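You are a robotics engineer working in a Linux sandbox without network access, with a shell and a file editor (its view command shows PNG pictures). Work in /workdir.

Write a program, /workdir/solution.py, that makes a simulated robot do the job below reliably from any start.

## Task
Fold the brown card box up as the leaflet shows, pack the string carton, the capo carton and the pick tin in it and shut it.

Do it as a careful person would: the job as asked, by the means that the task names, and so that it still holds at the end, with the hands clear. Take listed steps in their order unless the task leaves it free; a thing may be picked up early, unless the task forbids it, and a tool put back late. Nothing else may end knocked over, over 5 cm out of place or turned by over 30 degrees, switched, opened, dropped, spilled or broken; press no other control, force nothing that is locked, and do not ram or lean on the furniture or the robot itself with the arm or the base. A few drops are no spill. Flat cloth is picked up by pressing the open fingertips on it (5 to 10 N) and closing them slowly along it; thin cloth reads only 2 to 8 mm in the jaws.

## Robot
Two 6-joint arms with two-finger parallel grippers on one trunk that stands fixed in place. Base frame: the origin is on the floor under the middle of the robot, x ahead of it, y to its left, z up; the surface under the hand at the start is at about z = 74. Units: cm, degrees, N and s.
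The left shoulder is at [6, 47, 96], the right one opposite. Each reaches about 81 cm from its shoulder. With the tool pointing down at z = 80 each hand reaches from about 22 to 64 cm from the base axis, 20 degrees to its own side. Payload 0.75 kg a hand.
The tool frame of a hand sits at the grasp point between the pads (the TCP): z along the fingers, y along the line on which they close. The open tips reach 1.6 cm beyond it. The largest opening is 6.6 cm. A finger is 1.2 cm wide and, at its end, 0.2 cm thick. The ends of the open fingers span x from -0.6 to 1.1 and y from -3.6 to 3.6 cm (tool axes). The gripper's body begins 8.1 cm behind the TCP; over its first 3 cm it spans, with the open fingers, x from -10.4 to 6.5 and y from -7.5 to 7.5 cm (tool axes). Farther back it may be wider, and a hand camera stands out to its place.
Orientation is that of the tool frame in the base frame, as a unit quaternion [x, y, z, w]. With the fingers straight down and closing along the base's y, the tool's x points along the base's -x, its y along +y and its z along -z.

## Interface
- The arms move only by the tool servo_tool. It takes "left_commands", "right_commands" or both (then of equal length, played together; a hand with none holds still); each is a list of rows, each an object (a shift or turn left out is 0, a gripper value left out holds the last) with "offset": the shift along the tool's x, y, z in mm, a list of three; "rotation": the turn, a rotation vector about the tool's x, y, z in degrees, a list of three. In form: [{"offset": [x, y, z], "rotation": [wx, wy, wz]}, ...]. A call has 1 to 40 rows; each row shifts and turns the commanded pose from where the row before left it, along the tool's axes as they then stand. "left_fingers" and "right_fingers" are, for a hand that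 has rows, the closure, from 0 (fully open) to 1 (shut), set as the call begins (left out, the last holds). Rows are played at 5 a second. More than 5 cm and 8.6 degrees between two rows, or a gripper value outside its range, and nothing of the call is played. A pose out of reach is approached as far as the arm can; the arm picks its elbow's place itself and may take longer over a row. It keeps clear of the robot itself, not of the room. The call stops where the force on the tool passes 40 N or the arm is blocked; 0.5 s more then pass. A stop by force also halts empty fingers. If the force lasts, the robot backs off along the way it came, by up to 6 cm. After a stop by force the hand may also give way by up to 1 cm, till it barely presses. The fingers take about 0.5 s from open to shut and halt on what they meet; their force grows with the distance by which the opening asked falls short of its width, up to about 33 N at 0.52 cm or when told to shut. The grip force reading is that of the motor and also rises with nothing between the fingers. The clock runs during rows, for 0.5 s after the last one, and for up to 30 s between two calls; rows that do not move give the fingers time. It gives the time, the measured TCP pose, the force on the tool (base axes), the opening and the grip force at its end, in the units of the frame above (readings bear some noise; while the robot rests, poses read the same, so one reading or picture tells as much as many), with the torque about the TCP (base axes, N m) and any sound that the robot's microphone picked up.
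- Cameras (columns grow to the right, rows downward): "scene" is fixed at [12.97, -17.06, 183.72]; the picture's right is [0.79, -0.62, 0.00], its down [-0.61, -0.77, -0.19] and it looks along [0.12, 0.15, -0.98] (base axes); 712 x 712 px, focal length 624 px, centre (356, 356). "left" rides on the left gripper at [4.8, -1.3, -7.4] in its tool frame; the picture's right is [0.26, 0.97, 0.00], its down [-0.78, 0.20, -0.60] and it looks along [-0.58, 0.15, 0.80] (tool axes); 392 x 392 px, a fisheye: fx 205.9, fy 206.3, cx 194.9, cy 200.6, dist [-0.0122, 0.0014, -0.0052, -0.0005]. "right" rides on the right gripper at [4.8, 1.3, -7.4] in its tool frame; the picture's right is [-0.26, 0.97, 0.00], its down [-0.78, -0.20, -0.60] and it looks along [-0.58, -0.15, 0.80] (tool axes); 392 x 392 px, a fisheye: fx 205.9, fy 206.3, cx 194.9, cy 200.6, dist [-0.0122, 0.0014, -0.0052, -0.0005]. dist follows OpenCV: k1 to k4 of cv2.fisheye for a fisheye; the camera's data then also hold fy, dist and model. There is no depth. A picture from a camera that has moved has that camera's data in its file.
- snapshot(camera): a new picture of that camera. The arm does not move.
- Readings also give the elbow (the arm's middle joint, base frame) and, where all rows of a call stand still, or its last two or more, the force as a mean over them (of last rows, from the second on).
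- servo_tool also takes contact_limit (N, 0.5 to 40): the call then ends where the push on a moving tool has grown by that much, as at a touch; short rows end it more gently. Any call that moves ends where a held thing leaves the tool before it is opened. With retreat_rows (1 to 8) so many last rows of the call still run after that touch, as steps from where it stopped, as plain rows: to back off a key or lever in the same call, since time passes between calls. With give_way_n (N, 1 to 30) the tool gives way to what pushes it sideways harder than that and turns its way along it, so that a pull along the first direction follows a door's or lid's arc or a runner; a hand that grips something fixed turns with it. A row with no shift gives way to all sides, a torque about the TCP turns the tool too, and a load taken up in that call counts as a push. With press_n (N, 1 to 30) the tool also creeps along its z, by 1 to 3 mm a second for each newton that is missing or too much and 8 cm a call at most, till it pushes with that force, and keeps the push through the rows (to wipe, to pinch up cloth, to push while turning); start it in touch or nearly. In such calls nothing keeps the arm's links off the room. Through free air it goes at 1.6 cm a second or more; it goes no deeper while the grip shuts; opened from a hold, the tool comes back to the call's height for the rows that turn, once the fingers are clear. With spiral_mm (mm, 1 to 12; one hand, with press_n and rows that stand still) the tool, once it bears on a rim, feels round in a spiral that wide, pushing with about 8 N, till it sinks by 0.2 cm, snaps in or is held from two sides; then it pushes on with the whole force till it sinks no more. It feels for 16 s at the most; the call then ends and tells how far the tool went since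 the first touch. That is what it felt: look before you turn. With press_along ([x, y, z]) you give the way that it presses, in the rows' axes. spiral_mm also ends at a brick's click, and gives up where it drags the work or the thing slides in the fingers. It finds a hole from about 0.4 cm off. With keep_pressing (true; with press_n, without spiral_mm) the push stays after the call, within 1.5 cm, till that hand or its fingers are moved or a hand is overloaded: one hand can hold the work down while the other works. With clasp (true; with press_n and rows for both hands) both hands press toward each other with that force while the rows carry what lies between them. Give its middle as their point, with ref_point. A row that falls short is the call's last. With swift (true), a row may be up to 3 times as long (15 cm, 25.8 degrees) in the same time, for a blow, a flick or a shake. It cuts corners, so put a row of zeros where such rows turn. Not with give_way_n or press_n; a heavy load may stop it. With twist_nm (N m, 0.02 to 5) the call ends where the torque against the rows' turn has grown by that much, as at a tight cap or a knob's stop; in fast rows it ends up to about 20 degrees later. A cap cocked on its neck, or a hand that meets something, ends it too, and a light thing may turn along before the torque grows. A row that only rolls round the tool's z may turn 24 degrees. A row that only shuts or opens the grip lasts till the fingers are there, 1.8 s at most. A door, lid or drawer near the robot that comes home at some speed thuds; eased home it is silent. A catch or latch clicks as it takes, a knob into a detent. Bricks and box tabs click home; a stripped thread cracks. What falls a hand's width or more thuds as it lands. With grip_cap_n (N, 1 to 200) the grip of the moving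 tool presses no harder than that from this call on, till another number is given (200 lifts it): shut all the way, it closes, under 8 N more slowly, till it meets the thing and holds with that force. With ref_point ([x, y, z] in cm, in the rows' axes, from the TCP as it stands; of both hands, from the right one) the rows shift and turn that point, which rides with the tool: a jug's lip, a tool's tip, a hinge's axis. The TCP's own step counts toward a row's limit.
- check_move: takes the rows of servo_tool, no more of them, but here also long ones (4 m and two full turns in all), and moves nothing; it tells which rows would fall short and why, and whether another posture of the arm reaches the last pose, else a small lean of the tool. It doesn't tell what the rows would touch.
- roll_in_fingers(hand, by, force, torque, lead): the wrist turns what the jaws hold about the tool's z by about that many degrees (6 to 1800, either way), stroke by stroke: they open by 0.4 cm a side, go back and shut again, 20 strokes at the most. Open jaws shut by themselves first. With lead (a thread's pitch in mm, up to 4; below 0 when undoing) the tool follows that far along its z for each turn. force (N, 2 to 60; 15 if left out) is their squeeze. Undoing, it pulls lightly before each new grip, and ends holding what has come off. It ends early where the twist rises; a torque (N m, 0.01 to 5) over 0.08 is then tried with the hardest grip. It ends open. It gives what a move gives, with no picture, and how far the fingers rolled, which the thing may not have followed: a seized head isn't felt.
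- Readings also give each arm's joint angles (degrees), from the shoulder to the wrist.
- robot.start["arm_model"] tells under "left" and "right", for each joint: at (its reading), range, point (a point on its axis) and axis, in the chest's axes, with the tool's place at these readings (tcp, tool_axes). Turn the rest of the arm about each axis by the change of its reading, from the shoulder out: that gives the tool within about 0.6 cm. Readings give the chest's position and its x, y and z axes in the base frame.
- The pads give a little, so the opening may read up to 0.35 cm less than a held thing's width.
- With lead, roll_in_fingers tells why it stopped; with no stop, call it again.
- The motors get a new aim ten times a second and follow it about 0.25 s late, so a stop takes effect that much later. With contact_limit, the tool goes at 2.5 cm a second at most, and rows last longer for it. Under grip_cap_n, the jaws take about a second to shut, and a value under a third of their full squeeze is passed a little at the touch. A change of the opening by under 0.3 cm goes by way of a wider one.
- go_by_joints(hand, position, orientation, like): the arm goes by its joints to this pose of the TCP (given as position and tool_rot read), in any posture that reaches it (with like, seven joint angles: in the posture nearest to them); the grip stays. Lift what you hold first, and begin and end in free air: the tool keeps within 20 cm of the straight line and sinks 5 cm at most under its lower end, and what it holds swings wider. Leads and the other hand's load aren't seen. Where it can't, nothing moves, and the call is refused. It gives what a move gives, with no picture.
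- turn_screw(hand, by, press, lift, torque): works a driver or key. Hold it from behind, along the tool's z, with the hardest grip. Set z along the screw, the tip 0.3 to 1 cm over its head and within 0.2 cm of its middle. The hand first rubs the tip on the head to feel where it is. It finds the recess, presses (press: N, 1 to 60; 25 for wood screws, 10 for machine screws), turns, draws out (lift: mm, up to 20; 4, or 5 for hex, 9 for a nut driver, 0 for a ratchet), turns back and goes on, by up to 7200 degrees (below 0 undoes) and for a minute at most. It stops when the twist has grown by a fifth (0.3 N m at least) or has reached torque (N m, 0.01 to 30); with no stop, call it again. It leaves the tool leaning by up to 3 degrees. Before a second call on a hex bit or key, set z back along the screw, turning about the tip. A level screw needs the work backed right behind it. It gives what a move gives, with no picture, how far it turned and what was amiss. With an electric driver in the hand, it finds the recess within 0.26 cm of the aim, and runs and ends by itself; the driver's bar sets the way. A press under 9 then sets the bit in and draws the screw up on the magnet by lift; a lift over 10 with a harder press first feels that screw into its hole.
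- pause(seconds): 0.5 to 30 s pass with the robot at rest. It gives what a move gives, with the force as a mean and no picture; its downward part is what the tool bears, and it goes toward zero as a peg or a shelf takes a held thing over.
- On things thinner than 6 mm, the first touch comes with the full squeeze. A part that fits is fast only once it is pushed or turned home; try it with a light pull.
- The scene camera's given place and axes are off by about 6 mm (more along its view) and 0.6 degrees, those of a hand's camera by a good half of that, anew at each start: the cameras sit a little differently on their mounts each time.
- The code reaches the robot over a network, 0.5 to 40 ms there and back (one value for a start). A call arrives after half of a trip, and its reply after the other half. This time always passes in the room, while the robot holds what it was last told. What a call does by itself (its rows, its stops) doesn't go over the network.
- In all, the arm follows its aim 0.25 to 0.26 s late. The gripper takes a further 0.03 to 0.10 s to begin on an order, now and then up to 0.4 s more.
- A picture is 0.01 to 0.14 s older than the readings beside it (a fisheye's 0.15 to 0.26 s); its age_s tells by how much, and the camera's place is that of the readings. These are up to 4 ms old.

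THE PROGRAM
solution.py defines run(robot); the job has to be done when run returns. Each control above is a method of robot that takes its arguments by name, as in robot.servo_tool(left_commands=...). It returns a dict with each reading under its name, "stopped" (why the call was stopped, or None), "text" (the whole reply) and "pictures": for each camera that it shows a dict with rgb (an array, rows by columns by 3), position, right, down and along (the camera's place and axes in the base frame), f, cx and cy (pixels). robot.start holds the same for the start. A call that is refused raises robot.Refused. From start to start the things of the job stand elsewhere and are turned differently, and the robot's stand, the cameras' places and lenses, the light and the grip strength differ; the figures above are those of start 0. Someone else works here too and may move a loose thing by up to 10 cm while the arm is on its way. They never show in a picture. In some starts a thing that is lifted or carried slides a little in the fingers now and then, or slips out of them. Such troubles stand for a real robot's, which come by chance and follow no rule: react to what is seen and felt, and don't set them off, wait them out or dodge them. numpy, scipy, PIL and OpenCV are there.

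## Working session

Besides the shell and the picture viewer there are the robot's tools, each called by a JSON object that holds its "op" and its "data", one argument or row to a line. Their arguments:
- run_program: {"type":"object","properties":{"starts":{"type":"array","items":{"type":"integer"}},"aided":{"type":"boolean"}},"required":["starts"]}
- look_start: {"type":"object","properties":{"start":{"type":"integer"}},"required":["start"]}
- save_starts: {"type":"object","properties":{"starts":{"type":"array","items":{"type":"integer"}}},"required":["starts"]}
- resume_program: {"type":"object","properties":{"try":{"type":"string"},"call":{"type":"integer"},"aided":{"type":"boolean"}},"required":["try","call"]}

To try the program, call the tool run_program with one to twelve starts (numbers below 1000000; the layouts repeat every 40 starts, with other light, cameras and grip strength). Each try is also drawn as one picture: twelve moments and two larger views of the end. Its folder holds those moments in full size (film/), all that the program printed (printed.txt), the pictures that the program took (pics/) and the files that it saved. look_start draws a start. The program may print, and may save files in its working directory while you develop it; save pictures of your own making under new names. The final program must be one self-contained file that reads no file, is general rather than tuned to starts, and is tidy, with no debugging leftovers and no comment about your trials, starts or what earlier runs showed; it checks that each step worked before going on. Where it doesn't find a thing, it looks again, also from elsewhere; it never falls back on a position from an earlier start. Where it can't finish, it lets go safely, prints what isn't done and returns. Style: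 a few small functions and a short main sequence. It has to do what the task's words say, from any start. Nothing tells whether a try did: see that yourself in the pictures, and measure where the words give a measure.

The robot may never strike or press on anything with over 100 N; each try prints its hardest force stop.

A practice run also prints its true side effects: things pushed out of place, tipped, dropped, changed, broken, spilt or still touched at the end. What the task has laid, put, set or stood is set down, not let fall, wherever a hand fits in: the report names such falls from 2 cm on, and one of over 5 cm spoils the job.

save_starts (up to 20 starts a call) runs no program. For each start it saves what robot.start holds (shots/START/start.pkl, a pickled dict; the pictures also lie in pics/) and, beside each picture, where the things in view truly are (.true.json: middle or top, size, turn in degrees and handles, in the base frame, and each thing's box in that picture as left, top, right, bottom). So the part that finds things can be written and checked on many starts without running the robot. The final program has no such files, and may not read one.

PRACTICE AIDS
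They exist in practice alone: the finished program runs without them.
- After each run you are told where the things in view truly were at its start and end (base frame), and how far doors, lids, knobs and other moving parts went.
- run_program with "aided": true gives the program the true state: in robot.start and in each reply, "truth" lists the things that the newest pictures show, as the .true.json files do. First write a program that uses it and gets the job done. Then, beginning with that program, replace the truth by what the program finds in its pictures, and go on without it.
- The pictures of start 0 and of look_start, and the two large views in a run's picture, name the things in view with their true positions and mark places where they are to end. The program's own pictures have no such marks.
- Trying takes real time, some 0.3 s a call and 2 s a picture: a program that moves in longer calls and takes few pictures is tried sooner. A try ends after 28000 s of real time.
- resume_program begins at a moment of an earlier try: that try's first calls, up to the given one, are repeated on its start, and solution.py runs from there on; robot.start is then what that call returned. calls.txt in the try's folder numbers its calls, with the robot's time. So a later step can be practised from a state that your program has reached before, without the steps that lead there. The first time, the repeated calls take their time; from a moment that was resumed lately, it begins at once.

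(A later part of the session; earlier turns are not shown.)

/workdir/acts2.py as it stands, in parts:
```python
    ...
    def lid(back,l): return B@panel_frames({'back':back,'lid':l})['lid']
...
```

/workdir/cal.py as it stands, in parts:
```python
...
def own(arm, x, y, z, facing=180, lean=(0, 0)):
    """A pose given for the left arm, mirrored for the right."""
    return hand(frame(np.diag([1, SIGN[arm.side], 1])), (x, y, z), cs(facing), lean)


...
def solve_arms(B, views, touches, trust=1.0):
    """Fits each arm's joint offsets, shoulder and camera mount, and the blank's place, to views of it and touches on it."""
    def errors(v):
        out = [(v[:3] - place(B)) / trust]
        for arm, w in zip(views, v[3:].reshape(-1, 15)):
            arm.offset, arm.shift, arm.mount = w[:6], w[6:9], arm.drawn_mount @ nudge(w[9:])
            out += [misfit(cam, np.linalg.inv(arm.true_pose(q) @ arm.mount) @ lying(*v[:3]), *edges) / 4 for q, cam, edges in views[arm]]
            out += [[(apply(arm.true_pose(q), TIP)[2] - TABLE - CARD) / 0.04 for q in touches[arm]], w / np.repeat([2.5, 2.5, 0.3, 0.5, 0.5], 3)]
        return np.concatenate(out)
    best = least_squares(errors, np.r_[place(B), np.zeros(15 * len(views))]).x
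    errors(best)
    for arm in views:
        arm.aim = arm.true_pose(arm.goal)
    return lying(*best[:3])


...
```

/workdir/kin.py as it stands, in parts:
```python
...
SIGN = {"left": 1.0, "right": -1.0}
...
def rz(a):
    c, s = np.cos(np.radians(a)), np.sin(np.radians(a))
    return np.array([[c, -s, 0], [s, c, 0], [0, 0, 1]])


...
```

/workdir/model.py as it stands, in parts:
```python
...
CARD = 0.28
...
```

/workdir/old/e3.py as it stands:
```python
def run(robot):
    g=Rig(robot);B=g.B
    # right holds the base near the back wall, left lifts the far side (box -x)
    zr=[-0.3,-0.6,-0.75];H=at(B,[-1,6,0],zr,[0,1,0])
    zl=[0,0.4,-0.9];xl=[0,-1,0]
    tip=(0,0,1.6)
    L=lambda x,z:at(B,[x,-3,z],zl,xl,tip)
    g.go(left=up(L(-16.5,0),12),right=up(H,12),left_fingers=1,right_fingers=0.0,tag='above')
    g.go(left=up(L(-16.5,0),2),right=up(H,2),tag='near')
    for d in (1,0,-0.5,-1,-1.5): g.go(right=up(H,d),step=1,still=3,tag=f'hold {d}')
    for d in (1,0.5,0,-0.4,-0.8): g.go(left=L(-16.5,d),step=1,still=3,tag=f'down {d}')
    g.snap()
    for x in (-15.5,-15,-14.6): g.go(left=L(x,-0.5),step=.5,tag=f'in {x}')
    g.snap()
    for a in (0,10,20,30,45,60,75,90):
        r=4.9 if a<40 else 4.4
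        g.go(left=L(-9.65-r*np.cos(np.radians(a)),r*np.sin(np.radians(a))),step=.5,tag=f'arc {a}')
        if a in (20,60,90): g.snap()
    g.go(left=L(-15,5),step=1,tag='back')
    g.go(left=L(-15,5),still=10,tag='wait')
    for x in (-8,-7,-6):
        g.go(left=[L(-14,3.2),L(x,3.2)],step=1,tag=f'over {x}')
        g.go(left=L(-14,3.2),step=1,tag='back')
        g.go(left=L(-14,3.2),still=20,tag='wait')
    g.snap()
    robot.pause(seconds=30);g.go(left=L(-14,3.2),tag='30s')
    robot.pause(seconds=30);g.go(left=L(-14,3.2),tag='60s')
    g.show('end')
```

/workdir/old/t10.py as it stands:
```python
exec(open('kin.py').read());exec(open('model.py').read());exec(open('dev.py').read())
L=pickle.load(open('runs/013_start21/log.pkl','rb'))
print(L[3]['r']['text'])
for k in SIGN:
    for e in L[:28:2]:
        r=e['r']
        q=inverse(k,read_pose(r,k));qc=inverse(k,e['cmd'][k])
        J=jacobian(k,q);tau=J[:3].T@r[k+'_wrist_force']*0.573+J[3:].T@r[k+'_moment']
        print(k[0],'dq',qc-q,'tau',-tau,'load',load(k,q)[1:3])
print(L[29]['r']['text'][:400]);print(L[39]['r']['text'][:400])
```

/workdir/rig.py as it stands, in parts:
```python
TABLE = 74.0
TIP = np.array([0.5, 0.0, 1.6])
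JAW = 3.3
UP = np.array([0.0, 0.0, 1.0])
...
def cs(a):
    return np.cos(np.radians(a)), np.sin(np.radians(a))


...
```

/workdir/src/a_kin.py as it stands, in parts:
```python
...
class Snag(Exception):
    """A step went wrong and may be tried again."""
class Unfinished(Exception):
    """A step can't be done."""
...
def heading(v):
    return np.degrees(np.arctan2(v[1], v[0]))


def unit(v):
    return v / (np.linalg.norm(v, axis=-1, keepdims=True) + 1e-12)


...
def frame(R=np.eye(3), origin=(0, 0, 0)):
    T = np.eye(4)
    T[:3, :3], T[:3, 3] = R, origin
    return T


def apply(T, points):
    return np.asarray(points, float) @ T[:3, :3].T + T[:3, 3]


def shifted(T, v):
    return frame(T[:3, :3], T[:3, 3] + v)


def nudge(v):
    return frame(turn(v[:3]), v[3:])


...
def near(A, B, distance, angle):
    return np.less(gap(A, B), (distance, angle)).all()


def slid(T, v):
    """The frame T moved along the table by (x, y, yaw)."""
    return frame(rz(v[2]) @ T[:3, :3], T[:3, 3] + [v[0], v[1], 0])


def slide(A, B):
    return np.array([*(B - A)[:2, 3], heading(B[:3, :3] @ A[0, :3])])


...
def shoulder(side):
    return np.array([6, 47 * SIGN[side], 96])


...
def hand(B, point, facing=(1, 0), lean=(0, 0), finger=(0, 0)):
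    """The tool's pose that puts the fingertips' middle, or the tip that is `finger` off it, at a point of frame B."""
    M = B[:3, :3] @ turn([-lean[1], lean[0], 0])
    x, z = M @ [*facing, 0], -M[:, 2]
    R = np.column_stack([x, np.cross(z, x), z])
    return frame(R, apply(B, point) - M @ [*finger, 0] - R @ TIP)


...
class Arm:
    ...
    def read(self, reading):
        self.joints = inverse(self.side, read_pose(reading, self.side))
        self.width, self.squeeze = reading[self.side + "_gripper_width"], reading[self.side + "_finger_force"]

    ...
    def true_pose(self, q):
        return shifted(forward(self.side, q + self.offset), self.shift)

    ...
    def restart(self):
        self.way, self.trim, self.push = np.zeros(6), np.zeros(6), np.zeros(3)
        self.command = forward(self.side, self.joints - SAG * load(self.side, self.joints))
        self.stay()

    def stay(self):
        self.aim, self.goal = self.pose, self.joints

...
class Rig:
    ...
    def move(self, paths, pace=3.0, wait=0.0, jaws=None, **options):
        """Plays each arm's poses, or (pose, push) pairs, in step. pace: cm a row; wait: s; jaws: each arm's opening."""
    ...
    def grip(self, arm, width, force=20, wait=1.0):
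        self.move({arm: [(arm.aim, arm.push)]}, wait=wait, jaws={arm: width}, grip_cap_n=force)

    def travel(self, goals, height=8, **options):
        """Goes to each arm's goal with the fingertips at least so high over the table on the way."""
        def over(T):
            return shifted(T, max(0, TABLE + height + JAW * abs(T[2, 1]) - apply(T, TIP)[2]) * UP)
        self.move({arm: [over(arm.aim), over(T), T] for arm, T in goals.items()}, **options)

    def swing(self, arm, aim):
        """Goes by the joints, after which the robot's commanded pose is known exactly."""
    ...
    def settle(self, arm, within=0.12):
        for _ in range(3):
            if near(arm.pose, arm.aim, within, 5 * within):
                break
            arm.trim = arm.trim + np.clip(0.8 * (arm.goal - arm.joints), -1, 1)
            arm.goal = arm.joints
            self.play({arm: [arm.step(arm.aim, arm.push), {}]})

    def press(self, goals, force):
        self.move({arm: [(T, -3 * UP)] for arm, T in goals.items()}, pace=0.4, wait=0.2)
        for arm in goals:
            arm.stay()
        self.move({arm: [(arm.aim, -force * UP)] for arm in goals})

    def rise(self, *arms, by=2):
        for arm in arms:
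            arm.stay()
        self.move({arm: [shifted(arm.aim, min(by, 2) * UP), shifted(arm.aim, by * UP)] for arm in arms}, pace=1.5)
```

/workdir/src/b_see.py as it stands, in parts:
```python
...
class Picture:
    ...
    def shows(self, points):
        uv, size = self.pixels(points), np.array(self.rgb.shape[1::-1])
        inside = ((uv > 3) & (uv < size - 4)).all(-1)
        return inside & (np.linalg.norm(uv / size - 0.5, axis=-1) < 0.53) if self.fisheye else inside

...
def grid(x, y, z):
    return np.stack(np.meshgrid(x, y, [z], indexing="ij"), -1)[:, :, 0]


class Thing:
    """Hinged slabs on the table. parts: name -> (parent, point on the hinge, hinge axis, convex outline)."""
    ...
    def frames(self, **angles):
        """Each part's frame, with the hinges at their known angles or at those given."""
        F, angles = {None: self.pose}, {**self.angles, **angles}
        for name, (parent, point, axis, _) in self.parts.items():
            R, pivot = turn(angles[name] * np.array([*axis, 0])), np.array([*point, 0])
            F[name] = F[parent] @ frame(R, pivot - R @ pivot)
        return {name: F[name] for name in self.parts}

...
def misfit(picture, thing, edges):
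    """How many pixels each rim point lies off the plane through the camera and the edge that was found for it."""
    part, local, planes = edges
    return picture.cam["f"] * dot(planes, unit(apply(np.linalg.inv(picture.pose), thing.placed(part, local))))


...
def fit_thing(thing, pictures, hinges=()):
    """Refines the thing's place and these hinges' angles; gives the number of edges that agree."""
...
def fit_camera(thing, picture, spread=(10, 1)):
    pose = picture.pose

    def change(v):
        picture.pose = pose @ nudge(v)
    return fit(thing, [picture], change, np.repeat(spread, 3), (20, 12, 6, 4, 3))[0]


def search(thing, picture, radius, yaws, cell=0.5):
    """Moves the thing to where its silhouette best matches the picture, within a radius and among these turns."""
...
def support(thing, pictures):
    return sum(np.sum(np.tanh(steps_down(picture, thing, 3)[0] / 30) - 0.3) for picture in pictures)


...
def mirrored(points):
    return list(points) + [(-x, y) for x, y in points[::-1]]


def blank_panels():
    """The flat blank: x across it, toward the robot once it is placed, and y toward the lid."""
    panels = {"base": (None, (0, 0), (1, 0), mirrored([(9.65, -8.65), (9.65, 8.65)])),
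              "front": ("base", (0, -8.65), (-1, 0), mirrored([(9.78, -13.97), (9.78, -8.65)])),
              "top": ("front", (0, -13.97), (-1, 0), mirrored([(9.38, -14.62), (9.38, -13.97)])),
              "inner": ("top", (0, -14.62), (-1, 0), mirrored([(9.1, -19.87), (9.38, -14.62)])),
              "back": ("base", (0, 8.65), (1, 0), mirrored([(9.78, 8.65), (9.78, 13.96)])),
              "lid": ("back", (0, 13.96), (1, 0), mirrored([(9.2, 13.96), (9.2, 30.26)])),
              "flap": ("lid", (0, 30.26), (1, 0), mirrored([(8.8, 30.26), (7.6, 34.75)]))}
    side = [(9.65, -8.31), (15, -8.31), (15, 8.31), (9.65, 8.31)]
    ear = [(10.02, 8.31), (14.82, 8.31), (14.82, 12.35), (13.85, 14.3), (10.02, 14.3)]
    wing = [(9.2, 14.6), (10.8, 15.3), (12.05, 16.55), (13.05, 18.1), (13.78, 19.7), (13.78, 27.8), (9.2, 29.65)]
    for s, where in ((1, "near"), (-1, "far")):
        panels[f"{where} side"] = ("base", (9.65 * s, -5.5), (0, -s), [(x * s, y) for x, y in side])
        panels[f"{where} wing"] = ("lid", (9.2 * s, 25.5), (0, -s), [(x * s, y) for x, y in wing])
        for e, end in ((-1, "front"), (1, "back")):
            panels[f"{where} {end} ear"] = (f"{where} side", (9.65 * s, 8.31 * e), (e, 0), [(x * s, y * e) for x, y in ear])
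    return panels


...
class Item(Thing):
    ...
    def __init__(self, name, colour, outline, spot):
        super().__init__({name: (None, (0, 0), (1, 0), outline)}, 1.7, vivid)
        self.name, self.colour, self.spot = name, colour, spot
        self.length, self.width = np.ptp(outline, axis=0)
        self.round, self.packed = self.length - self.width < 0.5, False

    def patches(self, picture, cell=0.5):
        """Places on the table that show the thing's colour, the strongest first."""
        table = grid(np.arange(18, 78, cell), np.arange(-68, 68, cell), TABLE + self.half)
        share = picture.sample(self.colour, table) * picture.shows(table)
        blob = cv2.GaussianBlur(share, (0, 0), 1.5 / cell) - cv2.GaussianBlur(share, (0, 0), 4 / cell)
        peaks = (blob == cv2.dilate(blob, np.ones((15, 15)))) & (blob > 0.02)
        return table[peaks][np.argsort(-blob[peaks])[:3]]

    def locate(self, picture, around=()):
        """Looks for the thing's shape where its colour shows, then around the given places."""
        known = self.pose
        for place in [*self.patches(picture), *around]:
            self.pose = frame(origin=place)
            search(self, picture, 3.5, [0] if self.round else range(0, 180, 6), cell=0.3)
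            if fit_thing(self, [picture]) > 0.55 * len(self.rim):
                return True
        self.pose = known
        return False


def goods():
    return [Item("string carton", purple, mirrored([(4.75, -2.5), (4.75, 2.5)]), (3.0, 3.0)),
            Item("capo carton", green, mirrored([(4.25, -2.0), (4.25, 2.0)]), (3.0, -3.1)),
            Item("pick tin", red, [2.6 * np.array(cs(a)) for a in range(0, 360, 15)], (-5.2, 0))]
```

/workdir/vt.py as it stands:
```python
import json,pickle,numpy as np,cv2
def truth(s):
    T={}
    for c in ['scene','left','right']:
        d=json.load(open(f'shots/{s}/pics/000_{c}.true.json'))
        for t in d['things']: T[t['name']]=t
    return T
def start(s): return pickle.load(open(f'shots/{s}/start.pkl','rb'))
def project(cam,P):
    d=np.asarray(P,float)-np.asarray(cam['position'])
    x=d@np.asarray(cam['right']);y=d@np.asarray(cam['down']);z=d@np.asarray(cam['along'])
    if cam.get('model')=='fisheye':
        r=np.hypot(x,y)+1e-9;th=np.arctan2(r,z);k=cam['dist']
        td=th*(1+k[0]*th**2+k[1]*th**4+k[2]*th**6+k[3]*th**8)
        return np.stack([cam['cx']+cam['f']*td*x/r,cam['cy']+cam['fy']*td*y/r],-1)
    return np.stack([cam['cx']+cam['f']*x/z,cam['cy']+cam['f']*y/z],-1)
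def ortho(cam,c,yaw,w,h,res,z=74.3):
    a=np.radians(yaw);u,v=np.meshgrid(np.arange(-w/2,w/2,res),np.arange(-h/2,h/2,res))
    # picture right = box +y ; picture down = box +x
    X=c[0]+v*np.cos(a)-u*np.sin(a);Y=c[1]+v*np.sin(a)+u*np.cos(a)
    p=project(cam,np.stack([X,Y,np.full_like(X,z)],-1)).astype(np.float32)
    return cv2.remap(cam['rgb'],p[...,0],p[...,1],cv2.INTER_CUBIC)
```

View /workdir/start0/pics/000_scene.png

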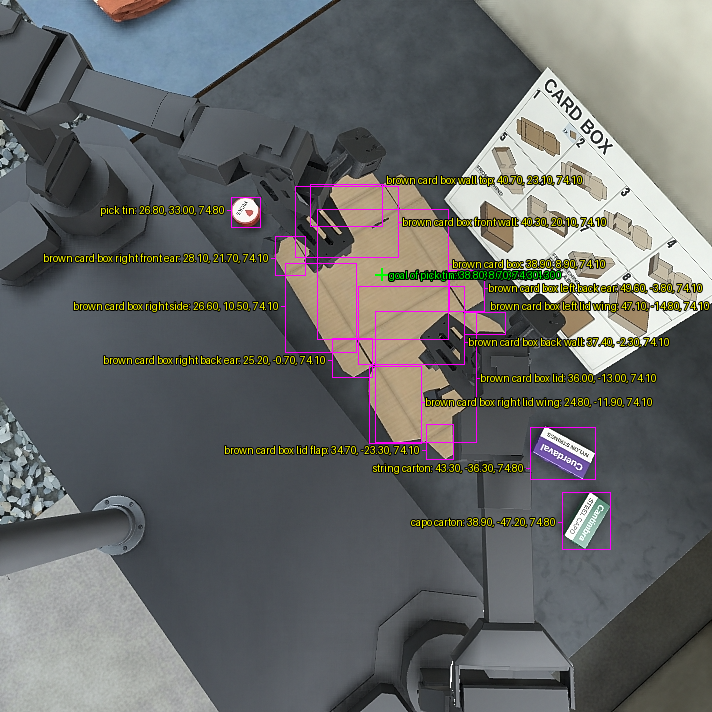

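```bash
cd /workdir; cat t10.py; python3 - <<'E'
from vt import *
for s in range(40):
    T=truth(s);b=T.get('brown card box')
    st=start(s)
    o=f"{s:2d} box {b['centre'][0]:.0f},{b['centre'][1]:.0f},{b['yaw']%360:.0f}" if b else f"{s} nobox"
    for k in ('string carton','capo carton','pick tin'):
        t=T.get(k)
        o+=f" | {k[:4]} {t['centre'][0]:.0f},{t['centre'][1]:.0f},{t['yaw']%180:.0f}" if t else ' | -'
    o+=' '+str([ (k,np.round(v.get('centre',v.get('top',[0,0,0]))[:2]).tolist()) for k,v in T.items() if not k.startswith('brown') and k not in ('string carton','capo carton','pick tin')])
    print(o, np.round(st['pictures']['scene']['position']))
E
```

```text
import time,sys
for f in ('src/a_kin.py','src/b_see.py'): exec(open(f).read())
from vt import truth,start
np.set_printoptions(precision=1,suppress=True,linewidth=200)
t0=time.time()
for s in range(40):
    S=start(s);T=truth(s);o=f'{s:2d}'
    for it in goods():
        t=T[it.name];o+=' |'
        for c in ('scene','left' if t['centre'][1]>0 else 'right'):
            P=Picture(S['pictures'][c],camera_pose(S['pictures'][c]))
            if it.locate(P):
                e=np.linalg.norm(it.pose[:2,3]-t['centre'][:2]);a=(heading(it.pose[:,0])-t['yaw']+90)%180-90
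                o+=f" {'**' if e>5 else ''}{e:.1f}"+('' if it.round else f"/{a:.0f}")+f"({fit_thing(it,[P])/len(it.rim):.2f})"
            else: o+=' -' if P.shows(np.array(t['centre'])) else ' out'
    print(o)
print(time.time()-t0)
 0 box 39,9,173 | stri 43,-36,113 | capo 39,-47,17 | pick 27,33,21 [] [ 13. -17. 184.]
 1 box 42,3,157 | stri 35,-42,155 | capo 63,-30,103 | pick 44,36,161 [] [  8.  13. 178.]
 2 box 44,-2,190 | stri 67,-39,163 | capo 38,-46,91 | pick 48,29,5 [] [ 22.  -6. 181.]
 3 box 44,6,160 | stri 38,-42,5 | capo 56,-35,63 | pick 35,37,98 [] [ 23.  14. 186.]
 4 box 42,8,169 | stri 51,-34,70 | capo 67,-21,113 | pick 33,36,122 [] [  1.   5. 215.]
 5 box 34,4,158 | stri 34,-38,115 | capo 48,-43,34 | pick 25,46,103 [] [ -7. -26. 214.]
 6 box 32,-3,163 | stri 37,-53,112 | capo 46,-34,82 | pick 26,22,95 [] [  1. -26. 182.]
 7 box 36,4,170 | stri 35,-40,84 | capo 53,-31,44 | pick 37,47,26 [] [ -3. -19. 217.]
 8 box 30,13,196 | stri 48,-28,87 | capo 59,-16,81 | pick 31,44,113 [] [-24. -40. 148.]
 9 box 39,4,165 | stri 39,-42,120 | capo 51,-30,107 | pick 46,32,162 [] [ -0. -18. 213.]
10 box 34,17,179 | stri 38,-41,141 | capo 45,-22,28 | pick 25,45,32 [] [ 11.  -3. 192.]
11 box 42,5,179 | stri 41,-38,176 | capo 53,-52,27 | pick 37,37,78 [] [ 15. -10. 185.]
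12 box 31,1,215 | stri 29,-37,154 | capo 45,-50,178 | pick 32,29,164 [] [  7. -10. 183.]
13 box 34,1,178 | stri 34,-49,157 | capo 60,-41,42 | pick 40,28,102 [('leaflet', [61.0, -5.0])] [-30. 149. 221.]
14 box 36,-6,348 | stri 46,-42,175 | capo 45,-32,171 | pick 24,38,167 [] [-40. 102. 207.]
15 box 31,12,175 | stri 31,-48,170 | capo 42,-28,50 | pick 34,46,54 [] [ -7.   6. 184.]
16 box 45,5,168 | stri 37,-42,23 | capo 52,-40,154 | pick 48,36,98 [] [ 25.  -9. 183.]
17 box 33,-3,166 | stri 30,-47,42 | capo 50,-31,149 | pick 29,29,104 [] [  3. -12. 179.]
18 box 28,2,183 | stri 27,-51,39 | capo 48,-31,41 | pick 36,32,112 [] [-21. 131. 172.]
19 box 31,19,189 | stri 36,-24,55 | capo 50,-24,177 | pick 40,52,9 [('leaflet', [61.0, 8.0])] [-17. -46. 142.]
20 box 44,-0,174 | stri 28,-39,154 | capo 45,-47,115 | pick 44,38,88 [] [-10. -18. 213.]
21 box 40,17,164 | stri 38,-33,84 | capo 52,-17,177 | pick 42,44,119 [] [ 14. -80. 113.]
22 box 36,-4,143 | stri 40,-42,111 | capo 55,-22,167 | pick 36,33,67 [] [ 12.  -4. 179.]
23 box 46,8,155 | stri 53,-42,162 | capo 54,-24,53 | pick 70,40,73 [] [  4.   2. 216.]
24 box 42,11,163 | stri 46,-46,69 | capo 25,-45,77 | pick 36,43,127 [] [ 21. -31. 182.]
25 box 34,3,357 | stri 33,-28,141 | capo 52,-24,67 | pick 30,44,123 [] [-26.  51. 196.]
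26 box 30,-6,204 | stri 23,-53,131 | capo 29,-43,178 | pick 36,20,108 [] [ -5. -11. 175.]
27 box 48,10,146 | stri 52,-26,77 | capo 52,-37,136 | pick 42,40,177 [] [ 24.  -3. 179.]
28 box 38,9,143 | stri 46,-31,53 | capo 51,-20,46 | pick 40,38,106 [] [  8.  15. 214.]
29 box 38,22,163 | stri 54,-20,99 | capo 52,-8,165 | pick 54,45,156 [] [  2.   6. 190.]
30 box 32,2,174 | stri 30,-41,41 | capo 46,-42,105 | pick 25,31,85 [('leaflet', [65.0, -12.0])] [  8.  -9. 180.]
31 box 37,19,199 | stri 37,-28,122 | capo 56,-34,104 | pick 48,48,33 [] [ 11.  81. 141.]
32 box 36,6,168 | stri 37,-41,108 | capo 51,-27,137 | pick 31,35,119 [] [ 11. -83. 138.]
33 box 43,6,142 | stri 42,-32,144 | capo 33,-40,82 | pick 51,42,102 [] [ 16.  -7. 182.]
34 box 46,1,158 | stri 45,-37,16 | capo 38,-52,73 | pick 36,36,34 [] [  8. -23. 185.]
35 box 32,-0,180 | stri 32,-48,86 | capo 52,-35,79 | pick 48,25,96 [] [ 20.  20. 175.]
36 box 32,3,194 | stri 60,-33,167 | capo 42,-39,48 | pick 32,32,147 [] [  3. -14. 213.]
37 box 41,8,183 | stri 31,-30,120 | capo 47,-39,175 | pick 56,34,127 [] [ 15.  -7. 184.]
38 box 43,-4,160 | stri 36,-46,26 | capo 61,-34,32 | pick 56,42,157 [] [  1.  -4. 182.]
39 box 37,0,199 | stri 24,-56,75 | capo 36,-48,103 | pick 27,27,77 [] [ 17. -34. 190.]
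```

```bash
cd /workdir; df -h . | tail -1; cat > src/c_job.py <<'E'


# ---------------------------------------------------------------- keeping track

STATIONS = {"close": (34.7, 3, 174), "middle": (38.7, 1.8, 174), "turned": (38, 0.5, 186)}


class Job(Rig):
    """The rig and what it knows of the things. lead is the arm at the box's front, rear the one at its lid."""

    def __init__(self, robot):
        super().__init__(robot)
        self.box, self.goods = Thing(blank_panels(), CARD, brown), goods()
        self.lead, self.rear = self.arms

    def station(self, name):
        x, y, yaw = STATIONS[name]
        return frame(np.diag([1, SIGN[self.lead.side], 1])) @ frame(rz(yaw), (x, y, TABLE + CARD / 2))

    def other(self, arm):
        return self.rear if arm is self.lead else self.lead

    def at(self, x, y, z, lean=0, facing=(1, 0), finger=0):
        """A pose in the box's frame; the hand leans toward the lid."""
        return hand(self.box.pose, (x, y, z), facing, (0, lean), (0, finger))

    def withdraw(self, **options):
        away = {arm: arm.home for arm in self.arms if not near(arm.aim, arm.home, 1, 3)}
        if away:
            self.travel(away, pace=4, **options)


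def expect(condition, otherwise):
    if not condition:
        raise Snag(otherwise)


def locate_box(box, pictures, hinges):
    """Tries the box's known place, and wherever else in its surroundings a picture seems to show it."""
    pose, angles = box.pose, box.angles
    best = (fit_thing(box, pictures, hinges), box.pose, box.angles)
    for picture in pictures:
        box.pose, box.angles = pose, angles
        search(box, picture, 13, range(-30, 31, 3))
        if not near(box.pose, best[1], 1.2, 4):
            count = fit_thing(box, pictures, hinges)
            if count > 1.2 * best[0]:
                best = (count, box.pose, box.angles)
    count, box.pose, box.angles = best
    return count


def look(job, arm, states=({},)):
    """Finds the box anew, and takes over the hinge angles, of those offered, that the pictures bear out best."""
    def score(state):
        box.angles = {**seen, **state}
        return support(box, pictures)
    box, pictures = job.box, [job.picture(), job.picture(arm)]
    pose, angles = box.pose, box.angles
    hinges = [name for name, angle in angles.items() if angle or name in states[0]]
    count, seen = locate_box(box, pictures, hinges), box.angles
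    if states[0]:
        box.angles = {**seen, **max(states, key=score)}
        count = fit_thing(box, pictures, hinges)
    if count < 60:
        box.pose, box.angles = pose, angles
        raise Snag("the box isn't seen")
    box.angles = {**angles, **{name: box.angles[name] for name in states[0]}}
    expect(near(box.pose, pose, 2, 6), "the box isn't where it should be")


def span(arm, point):
    return np.linalg.norm((point - shoulder(arm.side))[:2])


def strain(arm, point):
    """How far a point lies outside the part of the table on which the arm works well upright."""
    return max(0, 31 - point[0], 25 - span(arm, point), span(arm, point) - 55)


def easiest(arm, poses, rows):
    spots = [(x, y, CARD / 2) for y in rows for x in (0, 3, -3, 6, -6)]
    return min(spots, key=lambda spot: sum(strain(arm, apply(T, spot)) for T in poses))


# ---------------------------------------------------------------- calibrating on the flat blank

VIEWS = [(31, 12, 92, 180, (0, 0)), (36, 24, 86, 110, (0, 0)), (38, 12, 88, 70, (0, 25)), (42, 12, 90, 10, (10, 0)),
         (36, -2, 90, 100, (0, 25)), (36, -4, 90, 250, (0, 10)), (38, 8, 88, 200, (0, -22)), (32, 4, 86, 170, (-15, 15))]


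def find_blank(job):
    box = job.box
    for arm in (None, *job.arms):
        box.pose = job.station("middle")
        search(box, job.picture(arm), 26, range(0, 360, 3))
        if fit_thing(box, [job.picture(arm)]) > 120:
            box.pose = box.pose @ np.diag([-np.sign(box.pose[0, 0]), 1, 1, 1])
            job.lead, job.rear = job.arms if box.pose[1, 1] < 0 else job.arms[::-1]
            return
    raise Snag("the flat box isn't seen")


def gather_views(job, arm):
    box, known, views = job.box, job.box.pose, []
    for view in VIEWS:
        job.move({arm: [arm.own(*view)]}, pace=4.5, wait=0.4)
        picture = job.picture(arm)
        search(box, picture, 6, range(-9, 10, 3))
        picture.pose, box.pose = known @ np.linalg.inv(box.pose) @ picture.pose, known
        views.append((arm.joints, picture, fit_camera(box, picture)))
    job.withdraw()
    return [view for view in views if len(view[2][0]) >= 100]


def gather_touches(job, arm):
    touches = []
    for row in (-17, -5, 5) if arm is job.lead else (5, 17, 27):
        spot = easiest(arm, [job.box.pose], [row])
        if strain(arm, apply(job.box.pose, spot)) < 1:
            job.travel({arm: job.at(*spot[:2], 1.5)}, height=4, jaws={arm: 0})
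            job.move({arm: [(job.at(*spot[:2], -0.15), -4 * UP)]}, pace=0.5, wait=0.2)
            touches.append(arm.joints)
    job.withdraw()
    return touches


def solve_arms(box, pose, views, touches):
    """Fits each arm's joint offsets, shoulder and camera mount, and the blank's place, to views of it and touches on it."""
    def errors(v):
        box.pose, out = slid(pose, v), [v[:3]]
        for arm, w in zip(views, v[3:].reshape(-1, 15)):
            arm.offset, arm.shift, arm.mount = w[:6], w[6:9], arm.drawn_mount @ nudge(w[9:])
            for q, picture, edges in views[arm]:
                picture.pose = arm.true_pose(q) @ arm.mount
                out.append(misfit(picture, box, edges) / 4)
            out.append([(apply(arm.true_pose(q), TIP)[2] - TABLE - CARD) / 0.04 for q in touches.get(arm, ())])
            out.append(w / np.repeat([2.5, 2.5, 0.3, 0.5, 0.5], 3))
        return np.concatenate(out)
    errors(least_squares(errors, np.zeros(3 + 15 * len(views)), loss="soft_l1", xtol=1e-4, ftol=1e-5).x)
    for arm in views:
        arm.aim = arm.true_pose(arm.goal)


def calibrate(job):
    """Learns where the hands and the cameras truly are."""
    for arm in job.arms:
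        job.swing(arm, arm.home)
    find_blank(job)
    box, pose, scene = job.box, job.box.pose, job.picture()
    views = {arm: gather_views(job, arm) for arm in job.arms}
    locate_box(box, [job.picture()], ())
    expect(near(box.pose, pose, 0.3, 1), "the box was moved")
    expect(min(map(len, views.values())) >= 4, "the hands' cameras don't see the box well")
    solve_arms(box, pose, views, {})
    solve_arms(box, pose, views, {arm: gather_touches(job, arm) for arm in job.arms})
    fit_camera(box, scene, (0.3, 0.3))
    job.scene_pose = scene.pose


# ---------------------------------------------------------------- moving things about

def drag(job, paths, force):
    """Slides pressed fingertips along their paths, with what lies under them."""
    pushes = {arm: force * (0.4 * unit((path[-1] - arm.aim)[:3, 3]) - UP) for arm, path in paths.items()}
    job.move({arm: [(T, pushes[arm]) for T in (arm.aim, *path)] for arm, path in paths.items()}, pace=0.7)
    for arm in paths:
        arm.stay()
    job.move({arm: [(arm.aim, -force * UP)] for arm in paths})


def shift_box(job, station):
    """Slides the box under two fingertips to where both hands reach the next fold."""
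    box, goal = job.box, job.station(station)
    job.withdraw()
    look(job, job.lead)
    if near(box.pose, goal, 1.0, 2.5):
        return
    pins = {arm: job.at(*easiest(arm, (box.pose, goal), rows))
            for arm, rows in ((job.lead, [-4.5]), (job.rear, [26, 22, 17]))}
    job.travel({arm: shifted(T, UP) for arm, T in pins.items()}, jaws=dict.fromkeys(pins, 0))
    job.press(pins, 8)
    for _ in range(4):
        look(job, job.lead)
        if near(box.pose, goal, 0.6, 1.5):
            break
        moves = [slid(box.pose, u / 5 * slide(box.pose, goal)) @ np.linalg.inv(box.pose) for u in range(1, 6)]
        drag(job, {arm: [M @ arm.aim for M in moves] for arm in pins}, 8)
        box.pose = goal
    job.rise(*pins)
    job.withdraw()


LOOKOUTS = [(30, 27, 98), (32, 46, 96), (44, 34, 96), (36, 12, 98)]


def find(job, item):
    """Looks for a thing from one place after another; gives the arm that is nearer to it."""
    for view in LOOKOUTS:
        if not all(near(arm.aim, arm.own(*view), 1, 3) for arm in job.arms):
            job.travel({arm: arm.own(*view) for arm in job.arms}, jaws=dict.fromkeys(job.arms, 2 * JAW))
        if any(item.locate(job.picture(arm)) for arm in (None, *job.arms)):
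            return min(job.arms, key=lambda arm: span(arm, item.place))
    raise Snag(f"the {item.name} isn't seen")


def tug(job, arm, item):
    """Draws a thing that lies too far off or too close in to where the hand can stand upright over it."""
    places = grid(np.arange(33, 60), np.arange(-45, 46), TABLE + item.half).reshape(-1, 3)
    goal = min((p for p in places if 28 < span(arm, p) < 52), key=lambda p: np.linalg.norm(p - item.place))
    lean = 28 * unit(goal - item.place)[:2]
    job.travel({arm: hand(frame(), item.place + 6 * UP, (-1, 0), lean)}, jaws={arm: 2 * JAW})
    item.locate(job.picture(arm))
    T = hand(frame(), item.place + item.half * UP, (-1, 0), lean)
    job.move({arm: [shifted(T, UP)]}, wait=0.6, jaws={arm: 0})
    job.press({arm: T}, 5)
    drag(job, {arm: [shifted(arm.aim, goal - item.place)]}, 5)
    job.rise(arm)
    item.pose = frame(item.pose[:3, :3], goal)


GRIP_HEIGHT = 0.5


def grasp(arm, item):
    yaw = 180 if item.round else (heading(item.pose[:, 0]) - 90) % 180 + 90
    return hand(frame(), (*item.place[:2], TABLE + GRIP_HEIGHT), cs(yaw))


def pick(job, arm, item):
    if span(arm, item.place) > 57 or span(arm, item.place) < 23 or item.place[0] < 28:
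        tug(job, arm, item)
    job.travel({arm: shifted(grasp(arm, item), 8 * UP)}, jaws={arm: 2 * JAW}, wait=0.2)
    expect(item.locate(job.picture(arm)), f"the {item.name} isn't under the hand")
    job.travel({arm: shifted(grasp(arm, item), 2.5 * UP)}, height=6)
    job.settle(arm)
    job.move({arm: [grasp(arm, item)]}, pace=1.2)
    job.grip(arm, 0, 18, wait=1.2)
    expect(abs(arm.width - item.width + 0.15) < 0.5, f"the {item.name} isn't in the hand")


def put(job, arm, item, T, height):
    job.travel({arm: shifted(T, (height - 1) * UP)}, height=height)
    job.settle(arm)
    job.move({arm: [T]}, pace=1.0, wait=0.4)
    expect(arm.width > item.width - 0.7, f"the {item.name} slipped from the hand")
    job.grip(arm, arm.width + 0.9, wait=0.6)
    job.rise(arm, by=9)


def clearance(job, points):
    """How far these points stay from what the blank and the hand at its front will sweep."""
    start, first, middle = job.box.pose, job.station("close"), job.station("middle")
    poses = [slid(start, u * slide(start, first)) for u in np.linspace(0, 1, 6)] + [middle, job.station("turned")]
    areas = [apply(T, job.box.rim) for T in poses] + [apply(middle, grid([-9, -1], [-37, -20], 0).reshape(-1, 3))]
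    hulls = [cv2.convexHull(np.float32(area[:, :2])) for area in areas]
    return min(-cv2.pointPolygonTest(hull, tuple(point[:2]), True) for hull in hulls for point in points)


def free_place(job, arm, item):
    def cost(place):
        crowd = sum(max(0, 10 - np.linalg.norm((place - other.place)[:2])) for other in job.goods if other is not item)
        tight = max(0, 2.5 - clearance(job, place + item.rim[::4]))
        return np.linalg.norm(place - item.place) + 20 * (crowd + tight + strain(arm, place))
    return min((np.array([x, y * SIGN[arm.side], TABLE + item.half])
                for x in range(33, 58, 2) for y in (33, 37, 41, 45) if x < 48 or y > 40), key=cost)


def make_room(job):
    """Sets aside whatever lies where the box will be folded."""
    look(job, job.lead)
    arms = [find(job, item) for item in job.goods]
    for arm, item in zip(arms, job.goods):
        if clearance(job, apply(item.pose, item.rim[::4])) < 1.5:
            job.withdraw() if job.other(arm).aim is not job.other(arm).home else None
            pick(job, arm, item)
            place = free_place(job, arm, item)
            put(job, arm, item, hand(frame(), (*place[:2], TABLE + GRIP_HEIGHT), (-1, 0)), 3.5)
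            item.pose = frame(origin=place)


def pack(job, item):
    """Lays a thing in the box."""
    shift_box(job, "turned")
    arm = find(job, item)
    x, y = item.spot[0], item.spot[1] or (-3 if arm is job.lead else 3)
    pick(job, arm, item)
    put(job, arm, item, job.at(x, y, CARD / 2 + GRIP_HEIGHT), 7.5)
    item.pose = frame(origin=apply(job.box.pose, (x, y, item.half)))
    expect(any(np.linalg.norm(p - item.place) < 3 for p in item.patches(job.picture(arm))), f"the {item.name} isn't in the box")


# ---------------------------------------------------------------- folding

def crease(box, name):
    """A frame on a flat panel's crease, with x pointing out along the panel, and the panel's length."""
    _, point, axis, outline = box.parts[name]
    H = frame(rz(heading(axis) + 90), (*point, 0))
    return box.pose @ H, ((np.array(outline) - point) @ H[:2, 0]).max()


def stance(arm, H, u, h, roll=0, finger=0, tilt=0):
    """The jaws across the crease H, with the point `finger` out from their middle at (u, h), rolled inward."""
    way = np.sign(H[:2, 1] @ [-1, SIGN[arm.side]])
    return hand(H, (u, 0, h), (0, way), (-roll, way * tilt), (finger, 0))


def hold(job, arm, spot, lean, force=18, facing=(1, 0)):
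    """Pins the card down with shut fingertips."""
    T = job.at(*spot, lean, facing)
    job.travel({arm: shifted(T, UP)}, jaws={arm: 0})
    job.settle(arm)
    job.press({arm: T}, force)


def pinch_rim(job, arm, name):
    """Pinches a flat panel between its rim and a fingertip pressed on the card just behind its crease."""
    H, length = crease(job.box, name)
    job.travel({arm: stance(arm, H, length / 2, 7)}, jaws={arm: 2 * JAW}, wait=0.2)
    look(job, arm)
    H, length = crease(job.box, name)
    T = stance(arm, H, -0.55, CARD / 2, -np.degrees(0.17 / length), -length / 2 - 0.6)
    job.move({arm: [shifted(T, 0.8 * UP)]}, pace=1.5, jaws={arm: length + 1.2})
    job.settle(arm)
    job.press({arm: T}, 8)
    job.grip(arm, length - 0.15, 14)
    arm.stay()


def prise(job, arm, name):
    """Rolls the pinched panel up about the pressed fingertip, so that it stays lifted enough for a finger."""
    for _ in range(3):
        pinch_rim(job, arm, name)
        (H, length), half = crease(job.box, name), arm.width / 2
        u, _, h = apply(np.linalg.inv(H) @ arm.pose, TIP) + [-half, 0, 0.08]
        path = [(stance(arm, H, u, h, roll, -half), -18 * UP - 5 * H[:3, 0])
                for roll in (-np.degrees(0.31 / length), *np.linspace(0, 37, 6))]
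        job.move({arm: path[:1]}, wait=0.2)
        job.move({arm: path[:1] * 2 + path}, pace=0.8, wait=3, jaws={arm: length - 1.2}, grip_cap_n=14)
        held = arm.squeeze > 2
        job.move({arm: [(arm.aim, -5 * UP)]}, jaws={arm: min(arm.width + 0.6, length + 0.6)})
        job.rise(arm, by=4)
        job.box.angles[name] = 18 if held else 8
        if held:
            return
    raise Snag(f"the {name} can't be lifted")


def push_over(job, arm, name, angle, tilt):
    """Pushes a lifted panel round its crease with the outer finger and holds it there till the card has set."""
    def at(a, back=0, force=0.028):
        (c, s), r = cs(a), length - 1.1
        if a < 90:
            u, h = (length - 0.25) * c + CARD / 2 * s, max(0.6, length * s - 1.1 - 0.3 * c)
        else:
            u, h = r * c + CARD / 2 * s, r * s - CARD / 2 * c
        return stance(arm, H, u + back, h, 0, JAW, tilt), force * a * H[:3, :3] @ [-s, 0, c]
    (H, length), trim = crease(job.box, name), arm.trim
    job.move({arm: [at(0, 0.8)]}, pace=1.5)
    job.move({arm: [at(a) for a in (0, 15, 25, 35, *range(45, int(angle), 15), angle)]}, pace=0.7, wait=0.4)
    job.settle(arm)
    job.move({arm: [(arm.aim, arm.push)]}, wait=4)
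    arm.trim = trim
    job.move({arm: [at(a, 0, 0) for a in range(int(angle), 90, -15)] + [at(90, 2.5, 0)]}, pace=1.5)
    job.rise(arm, by=4)


FOLDS = {  # station, the holding fingertips' spot and lean, the pushing hand's tilt, least and wanted angle
    "far side": ("close", (2, 5.5), 25, 25, 82, 88),
    "near side": ("middle", (-2, 5.5), 25, 25, 82, 88),
    "far wing": ("middle", (3, 16.5), -38, 25, 88, 93),
    "near wing": ("turned", (5, 16.5), -38, 25, 88, 93),
    "flap": ("turned", (5, 16.5), -38, 0, 55, 66)}
KEEPS = 0.59


def fold_up(job, name):
    """Folds a side, a wing or the flap so far over that it springs back to the wanted angle."""
    station, spot, lean, tilt, least, wanted = FOLDS[name]
    box, arm = job.box, job.lead if "side" in name else job.rear
    shift_box(job, station)
    angle = wanted / KEEPS - tilt / 8
    for _ in range(3):
        if box.angles[name] < 13:
            prise(job, arm, name)
        H, length = crease(box, name)
        job.travel({arm: stance(arm, H, length + 0.8, 8, 0, JAW, tilt)}, jaws={arm: 2 * JAW})
        hold(job, job.other(arm), (*spot, CARD / 2), lean)
        look(job, arm)
        push_over(job, arm, name, angle, tilt)
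        box.angles.update({name: wanted}, **{ear: -17 for ear, part in box.parts.items() if part[0] == name})
        gauge(job, arm, name)
        if box.angles[name] >= least:
            return
        if box.angles[name] > 0.75 * wanted:
            angle = min(168, angle + (wanted - box.angles[name]) / KEEPS)
    raise Snag(f"the {name} doesn't stay up")


def gauge(job, arm, name):
    """Measures a panel's angle from above the panel that it hangs on."""
    job.rise(job.other(arm))
    row = -4 if arm is job.lead else 26
    job.travel({arm: job.at(0, row, 12, 0, (0, np.sign(row))), job.other(arm): job.other(arm).home}, wait=0.2)
    look(job, arm, [{name: a} for a in range(0, 112, 4)])


def ear_grip(box, name, angle):
    s, e = np.sign(box.parts[name][3][0])
    upright = frame(np.array([[0, 0, s], [e, 0, 0], [0, 1, 0]]), (*box.parts[name][1], 0))
    return hand(box.frames(**{name: angle})[name] @ upright, (4.3, 0, 3.2), (-s, 0), (-8, 0))


def turn_ear(job, arm, name):
    """Grips an ear from above and turns it about its crease."""
    def card_held():
        expect(0.06 < arm.width < 0.6, f"the {name} isn't in the jaws")
    box, start = job.box, max(0, job.box.angles[name])
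    job.travel({arm: shifted(ear_grip(box, name, start), 5 * UP)}, jaws={arm: 2 * JAW}, wait=0.2)
    look(job, arm)
    job.move({arm: [ear_grip(box, name, start)]}, pace=1.5)
    job.settle(arm)
    job.grip(arm, 0, 20)
    card_held()
    job.move({arm: [ear_grip(box, name, a) for a in np.linspace(start, 152, 11)]}, pace=1.5, wait=6)
    card_held()
    job.move({arm: [ear_grip(box, name, a) for a in (135, 120, 105, 90)]}, pace=1.5)
    job.grip(arm, 2.5, wait=0.4)
    job.rise(arm, by=5)
    box.angles[name] = 88


def fold_ears(job, end):
    """Turns both ears at one end of the box inward."""
    shift_box(job, "middle")
    if end == "front":
        arm, spot, lean = job.lead, (0, 17.5, CARD / 2), 12
    else:
        arm, spot, lean = job.rear, (0, -17, CARD / 2), -12
    hold(job, job.other(arm), spot, lean, 12)
    for name in (f"far {end} ear", f"near {end} ear"):
        if job.box.angles[name] < 80:
            turn_ear(job, arm, name)
    job.rise(job.other(arm))


def roll_over_ears(job, arm):
    """Scoops the front wall up, rolls its inner half over the ears and clamps the two halves together."""
    def at(u, h, lean, finger=0, push=(0, 0)):
        return stance(arm, H, u, h, -lean, finger), H[:3, :3] @ [push[0], 0, push[1]]
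    H, _ = crease(job.box, "front")
    job.move({arm: [at(13, 3, 20), at(13, 0.5, 45)]}, pace=2, jaws={arm: 0})
    arc = [at(r * cs(a)[0], r * cs(a)[1], 45, 0, (-2 * cs(a)[1], 2 * cs(a)[0]))
           for r, a in ((10.3, 12), (9.7, 28), (9.0, 45), (8.6, 65))]
    job.move({arm: [at(10.8, 0.4, 45), *arc, at(3.7, 7.9, 60, 0, (-2, 0))]}, pace=0.8)
    for width in (2.5, 5):
        job.move({arm: [at(3.7, 7.9, 60, -width / 2, (-2, 0))]}, pace=2, jaws={arm: width})
    job.move({arm: [at(3, 4.1, 60, 2.5, (-2, 0)), at(0.45, 4.2, 60, 2.5, (-3, 0))]}, pace=0.8, wait=1)
    for lean, h in ((45, 4.2), (30, 4.1), (18, 3.8), (10, 3.2), (5, 2.2)):
        job.move({arm: [at(0.4, h, lean, 2.5, (-3, -2))]}, pace=0.8)
    job.move({arm: [at(0.3, 1.8, 0, 0.45, (-2, 0))]}, pace=0.45, wait=1.6, jaws={arm: 0}, grip_cap_n=20)
    expect(0.5 < arm.width < 1.5, "the front wall isn't in the jaws")
    arm.stay()
    job.move({arm: [(arm.aim, -2 * UP)]}, wait=0.4, jaws={arm: 0}, grip_cap_n=9)


def press_tabs_home(job, arm):
    def top(y, z):
        return job.at(7, y, z, 25, (0, 1))
    job.rise(arm, by=7)
    job.move({arm: [top(0.4, 9), top(-8.2, 6.8)]}, pace=2)
    job.settle(arm)
    for force in (3, 8, 14, 20):
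        job.move({arm: [(top(-8.2, 5.5), -force * UP)]}, pace=0.4, wait=0.4)
    job.rise(arm)
    job.move({arm: [top(0.4, 10), arm.home]})


LOCKED = {"front": 90, "top": 80, "inner": 100}


def close_front(job):
    """Raises the front wall and rolls it over till its tabs click into the floor."""
    box, lead = job.box, job.lead
    shift_box(job, "middle")
    look(job, lead, [{"front": a, "top": 0.8 * a, "inner": inner + 0.8 * a} for a in range(0, 60, 5) for inner in (0, 18)])
    if box.angles["front"] < 10 and box.angles["inner"] < 13:
        prise(job, lead, "inner")
    job.travel({lead: stance(lead, crease(box, "front")[0], 13, 8)}, jaws={lead: 2 * JAW})
    hold(job, job.rear, (0, 4.5, CARD / 2), 28)
    look(job, lead)
    job.heard = ""
    roll_over_ears(job, lead)
    press_tabs_home(job, job.rear)
    job.grip(lead, 3, wait=0.6)
    job.rise(lead, by=7)
    job.withdraw()
    box.angles.update(LOCKED)
    look(job, lead, [LOCKED] + [{"front": a, "top": 45, "inner": 60} for a in range(40, 75, 5)])
    expect("click" in job.heard and box.angles["front"] > 80, "the front wall's tabs aren't locked")


# ---------------------------------------------------------------- the lid

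LID_STATES = [{"back": back, "lid": lid} for back in range(0, 70, 6) for lid in range(0, back + 13, 6)]


def lift_by_wing(job, arm):
    def wing(back, up=0):
        return hand(job.box.frames(back=back, lid=back / 6)["lid"], (9.2, 24, 2.2 + up), (0, 1), (0, 35))
    job.travel({arm: wing(0, 4)}, jaws={arm: 4})
    job.settle(arm)
    job.move({arm: [wing(0)]}, pace=1.5)
    job.grip(arm, 0, 15)
    expect(0.06 < arm.width < 0.6, "the lid's wing isn't in the jaws")
    job.move({arm: [wing(a) for a in range(5, 61, 5)]}, pace=1.5, wait=3)
    job.move({arm: [wing(a) for a in (50, 40, 30, 22)]}, pace=2)
    job.grip(arm, 2.5, wait=0.4)
    job.move({arm: [wing(22, 6), job.at(0, 36, 18, 30)]})


def raise_lid(job):
    """Lifts the lid by a wing and then pushes it over from behind, so that the back wall and the lid stay up."""
    def behind(back, lid, along):
        return job.at(*apply(np.linalg.inv(box.pose) @ box.frames(back=back, lid=lid)["lid"], (0, 13.96 + along, -0.3)), 50)
    box, rear = job.box, job.rear
    job.withdraw()
    look(job, job.lead, LID_STATES)
    hold(job, job.lead, (0, -8.45, 5.5), -35, 8, (0, -1))
    look(job, rear)
    if box.angles["back"] < 18:
        lift_by_wing(job, rear)
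    job.move({rear: [job.at(0, 38, 14, 35), job.at(0, 34, 1.2, 50)]}, jaws={rear: 0})
    job.move({rear: [behind(*w) for w in ((3, 1, 14.5), (20, 10, 14.5), (35, 22, 14), (50, 35, 11), (62, 48, 8),
                                          (75, 58, 6), (84, 65, 6))]}, pace=1, wait=4)
    job.move({rear: [job.at(0, 15, 9, 50), job.at(0, 24, 12, 50)]}, pace=2)
    job.rise(job.lead, by=0.7)
    job.move({job.lead: [job.at(0, -14, 9, -35, (0, -1))]})
    job.withdraw()
    box.angles.update(back=50, lid=38)
    look(job, job.lead, LID_STATES)
    expect(box.angles["back"] > 38, "the lid doesn't stay up")


def tuck_flap(job):
    """One hand brings the lid down with both fingertips while the other steers the flap in behind the front wall."""
    def over(y, z=7.0, force=0):
        return job.at(0, y, z, 42, finger=-2.8), -force * UP

    def ahead(y, z, force=0):
        return job.at(0, y, z, -55), force * job.box.pose[:3, 1]
    lead, rear = job.lead, job.rear
    job.move({lead: [ahead(-14, 9), ahead(-11, 2.5)], rear: [over(24, 12), over(14)]}, jaws={lead: 0, rear: 5.6})
    look(job, lead)
    job.move({lead: [ahead(-9, 2.5)]}, pace=1)
    job.move({rear: [over(7), over(4.5, 7, 1.5)]}, pace=1)
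    job.settle(rear)
    job.move({lead: [ahead(-13, 3.5), ahead(-13.5, 9.2)]})
    for point in ((-9.3, 9.2), (-8, 8.8, 2), (-7, 8.5, 3), (-6.2, 8.4, 3)):
        job.move({lead: [ahead(*point)]}, pace=1)
    for z, point in ((6.6, (-6.5, 7.3, 3)), (6.15, (-7.1, 6.3, 3))):
        job.move({rear: [over(4.4, z, 2)], lead: [ahead(*point)]}, pace=0.7)
    job.move({lead: [ahead(-11, 8)]}, pace=1)
    job.move({lead: [ahead(-11, 11), job.at(0, -6, 11, -35)]})
    for z, force in ((7, 1), (6, 2), (5.45, 3), (5.45, 7)):
        job.move({lead: [(job.at(0, -6, z, -35), -force * UP)]}, pace=0.5)
    job.move({rear: [over(8, 9)]}, wait=6)


SHUT = {"back": 88, "lid": 92}


def shut_lid(job):
    """Shuts the lid with its wings and flap inside the walls."""
    job.withdraw()
    look(job, job.lead, LID_STATES)
    tuck_flap(job)
    job.rise(job.lead, by=6)
    job.withdraw(wait=3)
    job.box.angles.update(SHUT)
    look(job, job.lead, [SHUT] + [{"back": back, "lid": lid} for back in range(46, 89, 6) for lid in range(44, 81, 6)])
    expect(job.box.angles["back"] + job.box.angles["lid"] > 174, "the lid doesn't stay shut")


# ---------------------------------------------------------------- the whole job

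def back_off(job):
    """Opens the jaws a little and draws both hands out the way their fingers point."""
    for arm in job.arms:
        arm.restart()
    for arm in job.arms:
        try:
            job.grip(arm, arm.width + 1.2, wait=0.6)
            low = max(0, TABLE + 9 - apply(arm.pose, TIP)[2])
            job.move({arm: [shifted(arm.aim, low * (0.5 * UP - 0.6 * arm.aim[:3, 2]))]}, pace=1.5)
            job.travel({arm: arm.home})
            job.swing(arm, arm.home)
        except (Snag, job.robot.Refused):
            arm.restart()


def attempt(job, step, *args):
    for _ in range(5):
        try:
            return step(job, *args)
        except (Snag, job.robot.Refused) as snag:
            trouble = snag
            back_off(job)
    raise Unfinished(trouble)


def plan(job):
    return [(calibrate,), (make_room,),
            (fold_up, "far side"), (fold_up, "near side"), (fold_ears, "front"), (fold_ears, "back"), (close_front,),
            (fold_up, "far wing"), (fold_up, "near wing"), (fold_up, "flap"),
            *((pack, item) for item in job.goods), (raise_lid,), (shut_lid,)]


def run(robot):
    job = Job(robot)
    try:
        for step in plan(job):
            attempt(job, *step)
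    except Unfinished as trouble:
        print(f"The box isn't packed and shut: {trouble}.")
E
python3 - <<'E'
import re
p='/workdir/src/b_see.py';s=open(p).read()
s=s.replace('''mirrored([(9.78, -13.97), (9.78, -8.65)])),''','''mirrored([(9.78, -13.97), (9.78, -8.65)])),''')
s=s.replace('"front": ("base", (0, -8.65)','"front": ("base", (-5, -8.65)').replace('"inner": ("top", (0, -14.62)','"inner": ("top", (-5, -14.62)')
s=s.replace('''        self.round, self.packed = self.length - self.width < 0.5, False
''','''        self.round = self.length - self.width < 0.5

    @property
    def place(self):
        return self.pose[:3, 3]
''')
s=s.replace('''    def locate(self, picture, around=()):
        """Looks for the thing's shape where its colour shows, then around the given places."""
        known = self.pose
        for place in [*self.patches(picture), *around]:''','''    def locate(self, picture):
        """Looks for the thing's shape where its colour shows."""
        known = self.pose
        for place in self.patches(picture):''')
open(p,'w').write(s)
p='/workdir/src/c_job.py';s=open(p).read()
s=s.replace("            job.withdraw() if job.other(arm).aim is not job.other(arm).home else None\n","            job.withdraw()\n")
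open(p,'w').write(s)
E
ls runs | tail -5; ls runs/049*/ runs/049*/pics | head -30; cat runs/049*/calls.txt | tail -5 | cut -c1-200
```

```text
/dev/vda        252G  2.0G   80G   3% /
045_start32
046_start32
047_start32
048_start32
049_start32
runs/049_start32/:
calls.txt
film
film.png
log.txt
pics
printed.txt
solution.py

runs/049_start32/pics:
564_scene.json
564_scene.png
565_scene.json
565_scene.png
569_scene.json
569_scene.png
574_scene.json
574_scene.png
576_scene.json
576_scene.png
578_scene.json
578_scene.png
580_scene.json
580_scene.png
582_scene.json
582_scene.png
584_scene.json
584_scene.png
586_scene.json
586_scene.png
538 971.9 s snapshot
539 980.4 s servo_tool
540 980.4 s snapshot
541 1011.0 s pause
542 1011.0 s snapshot
```

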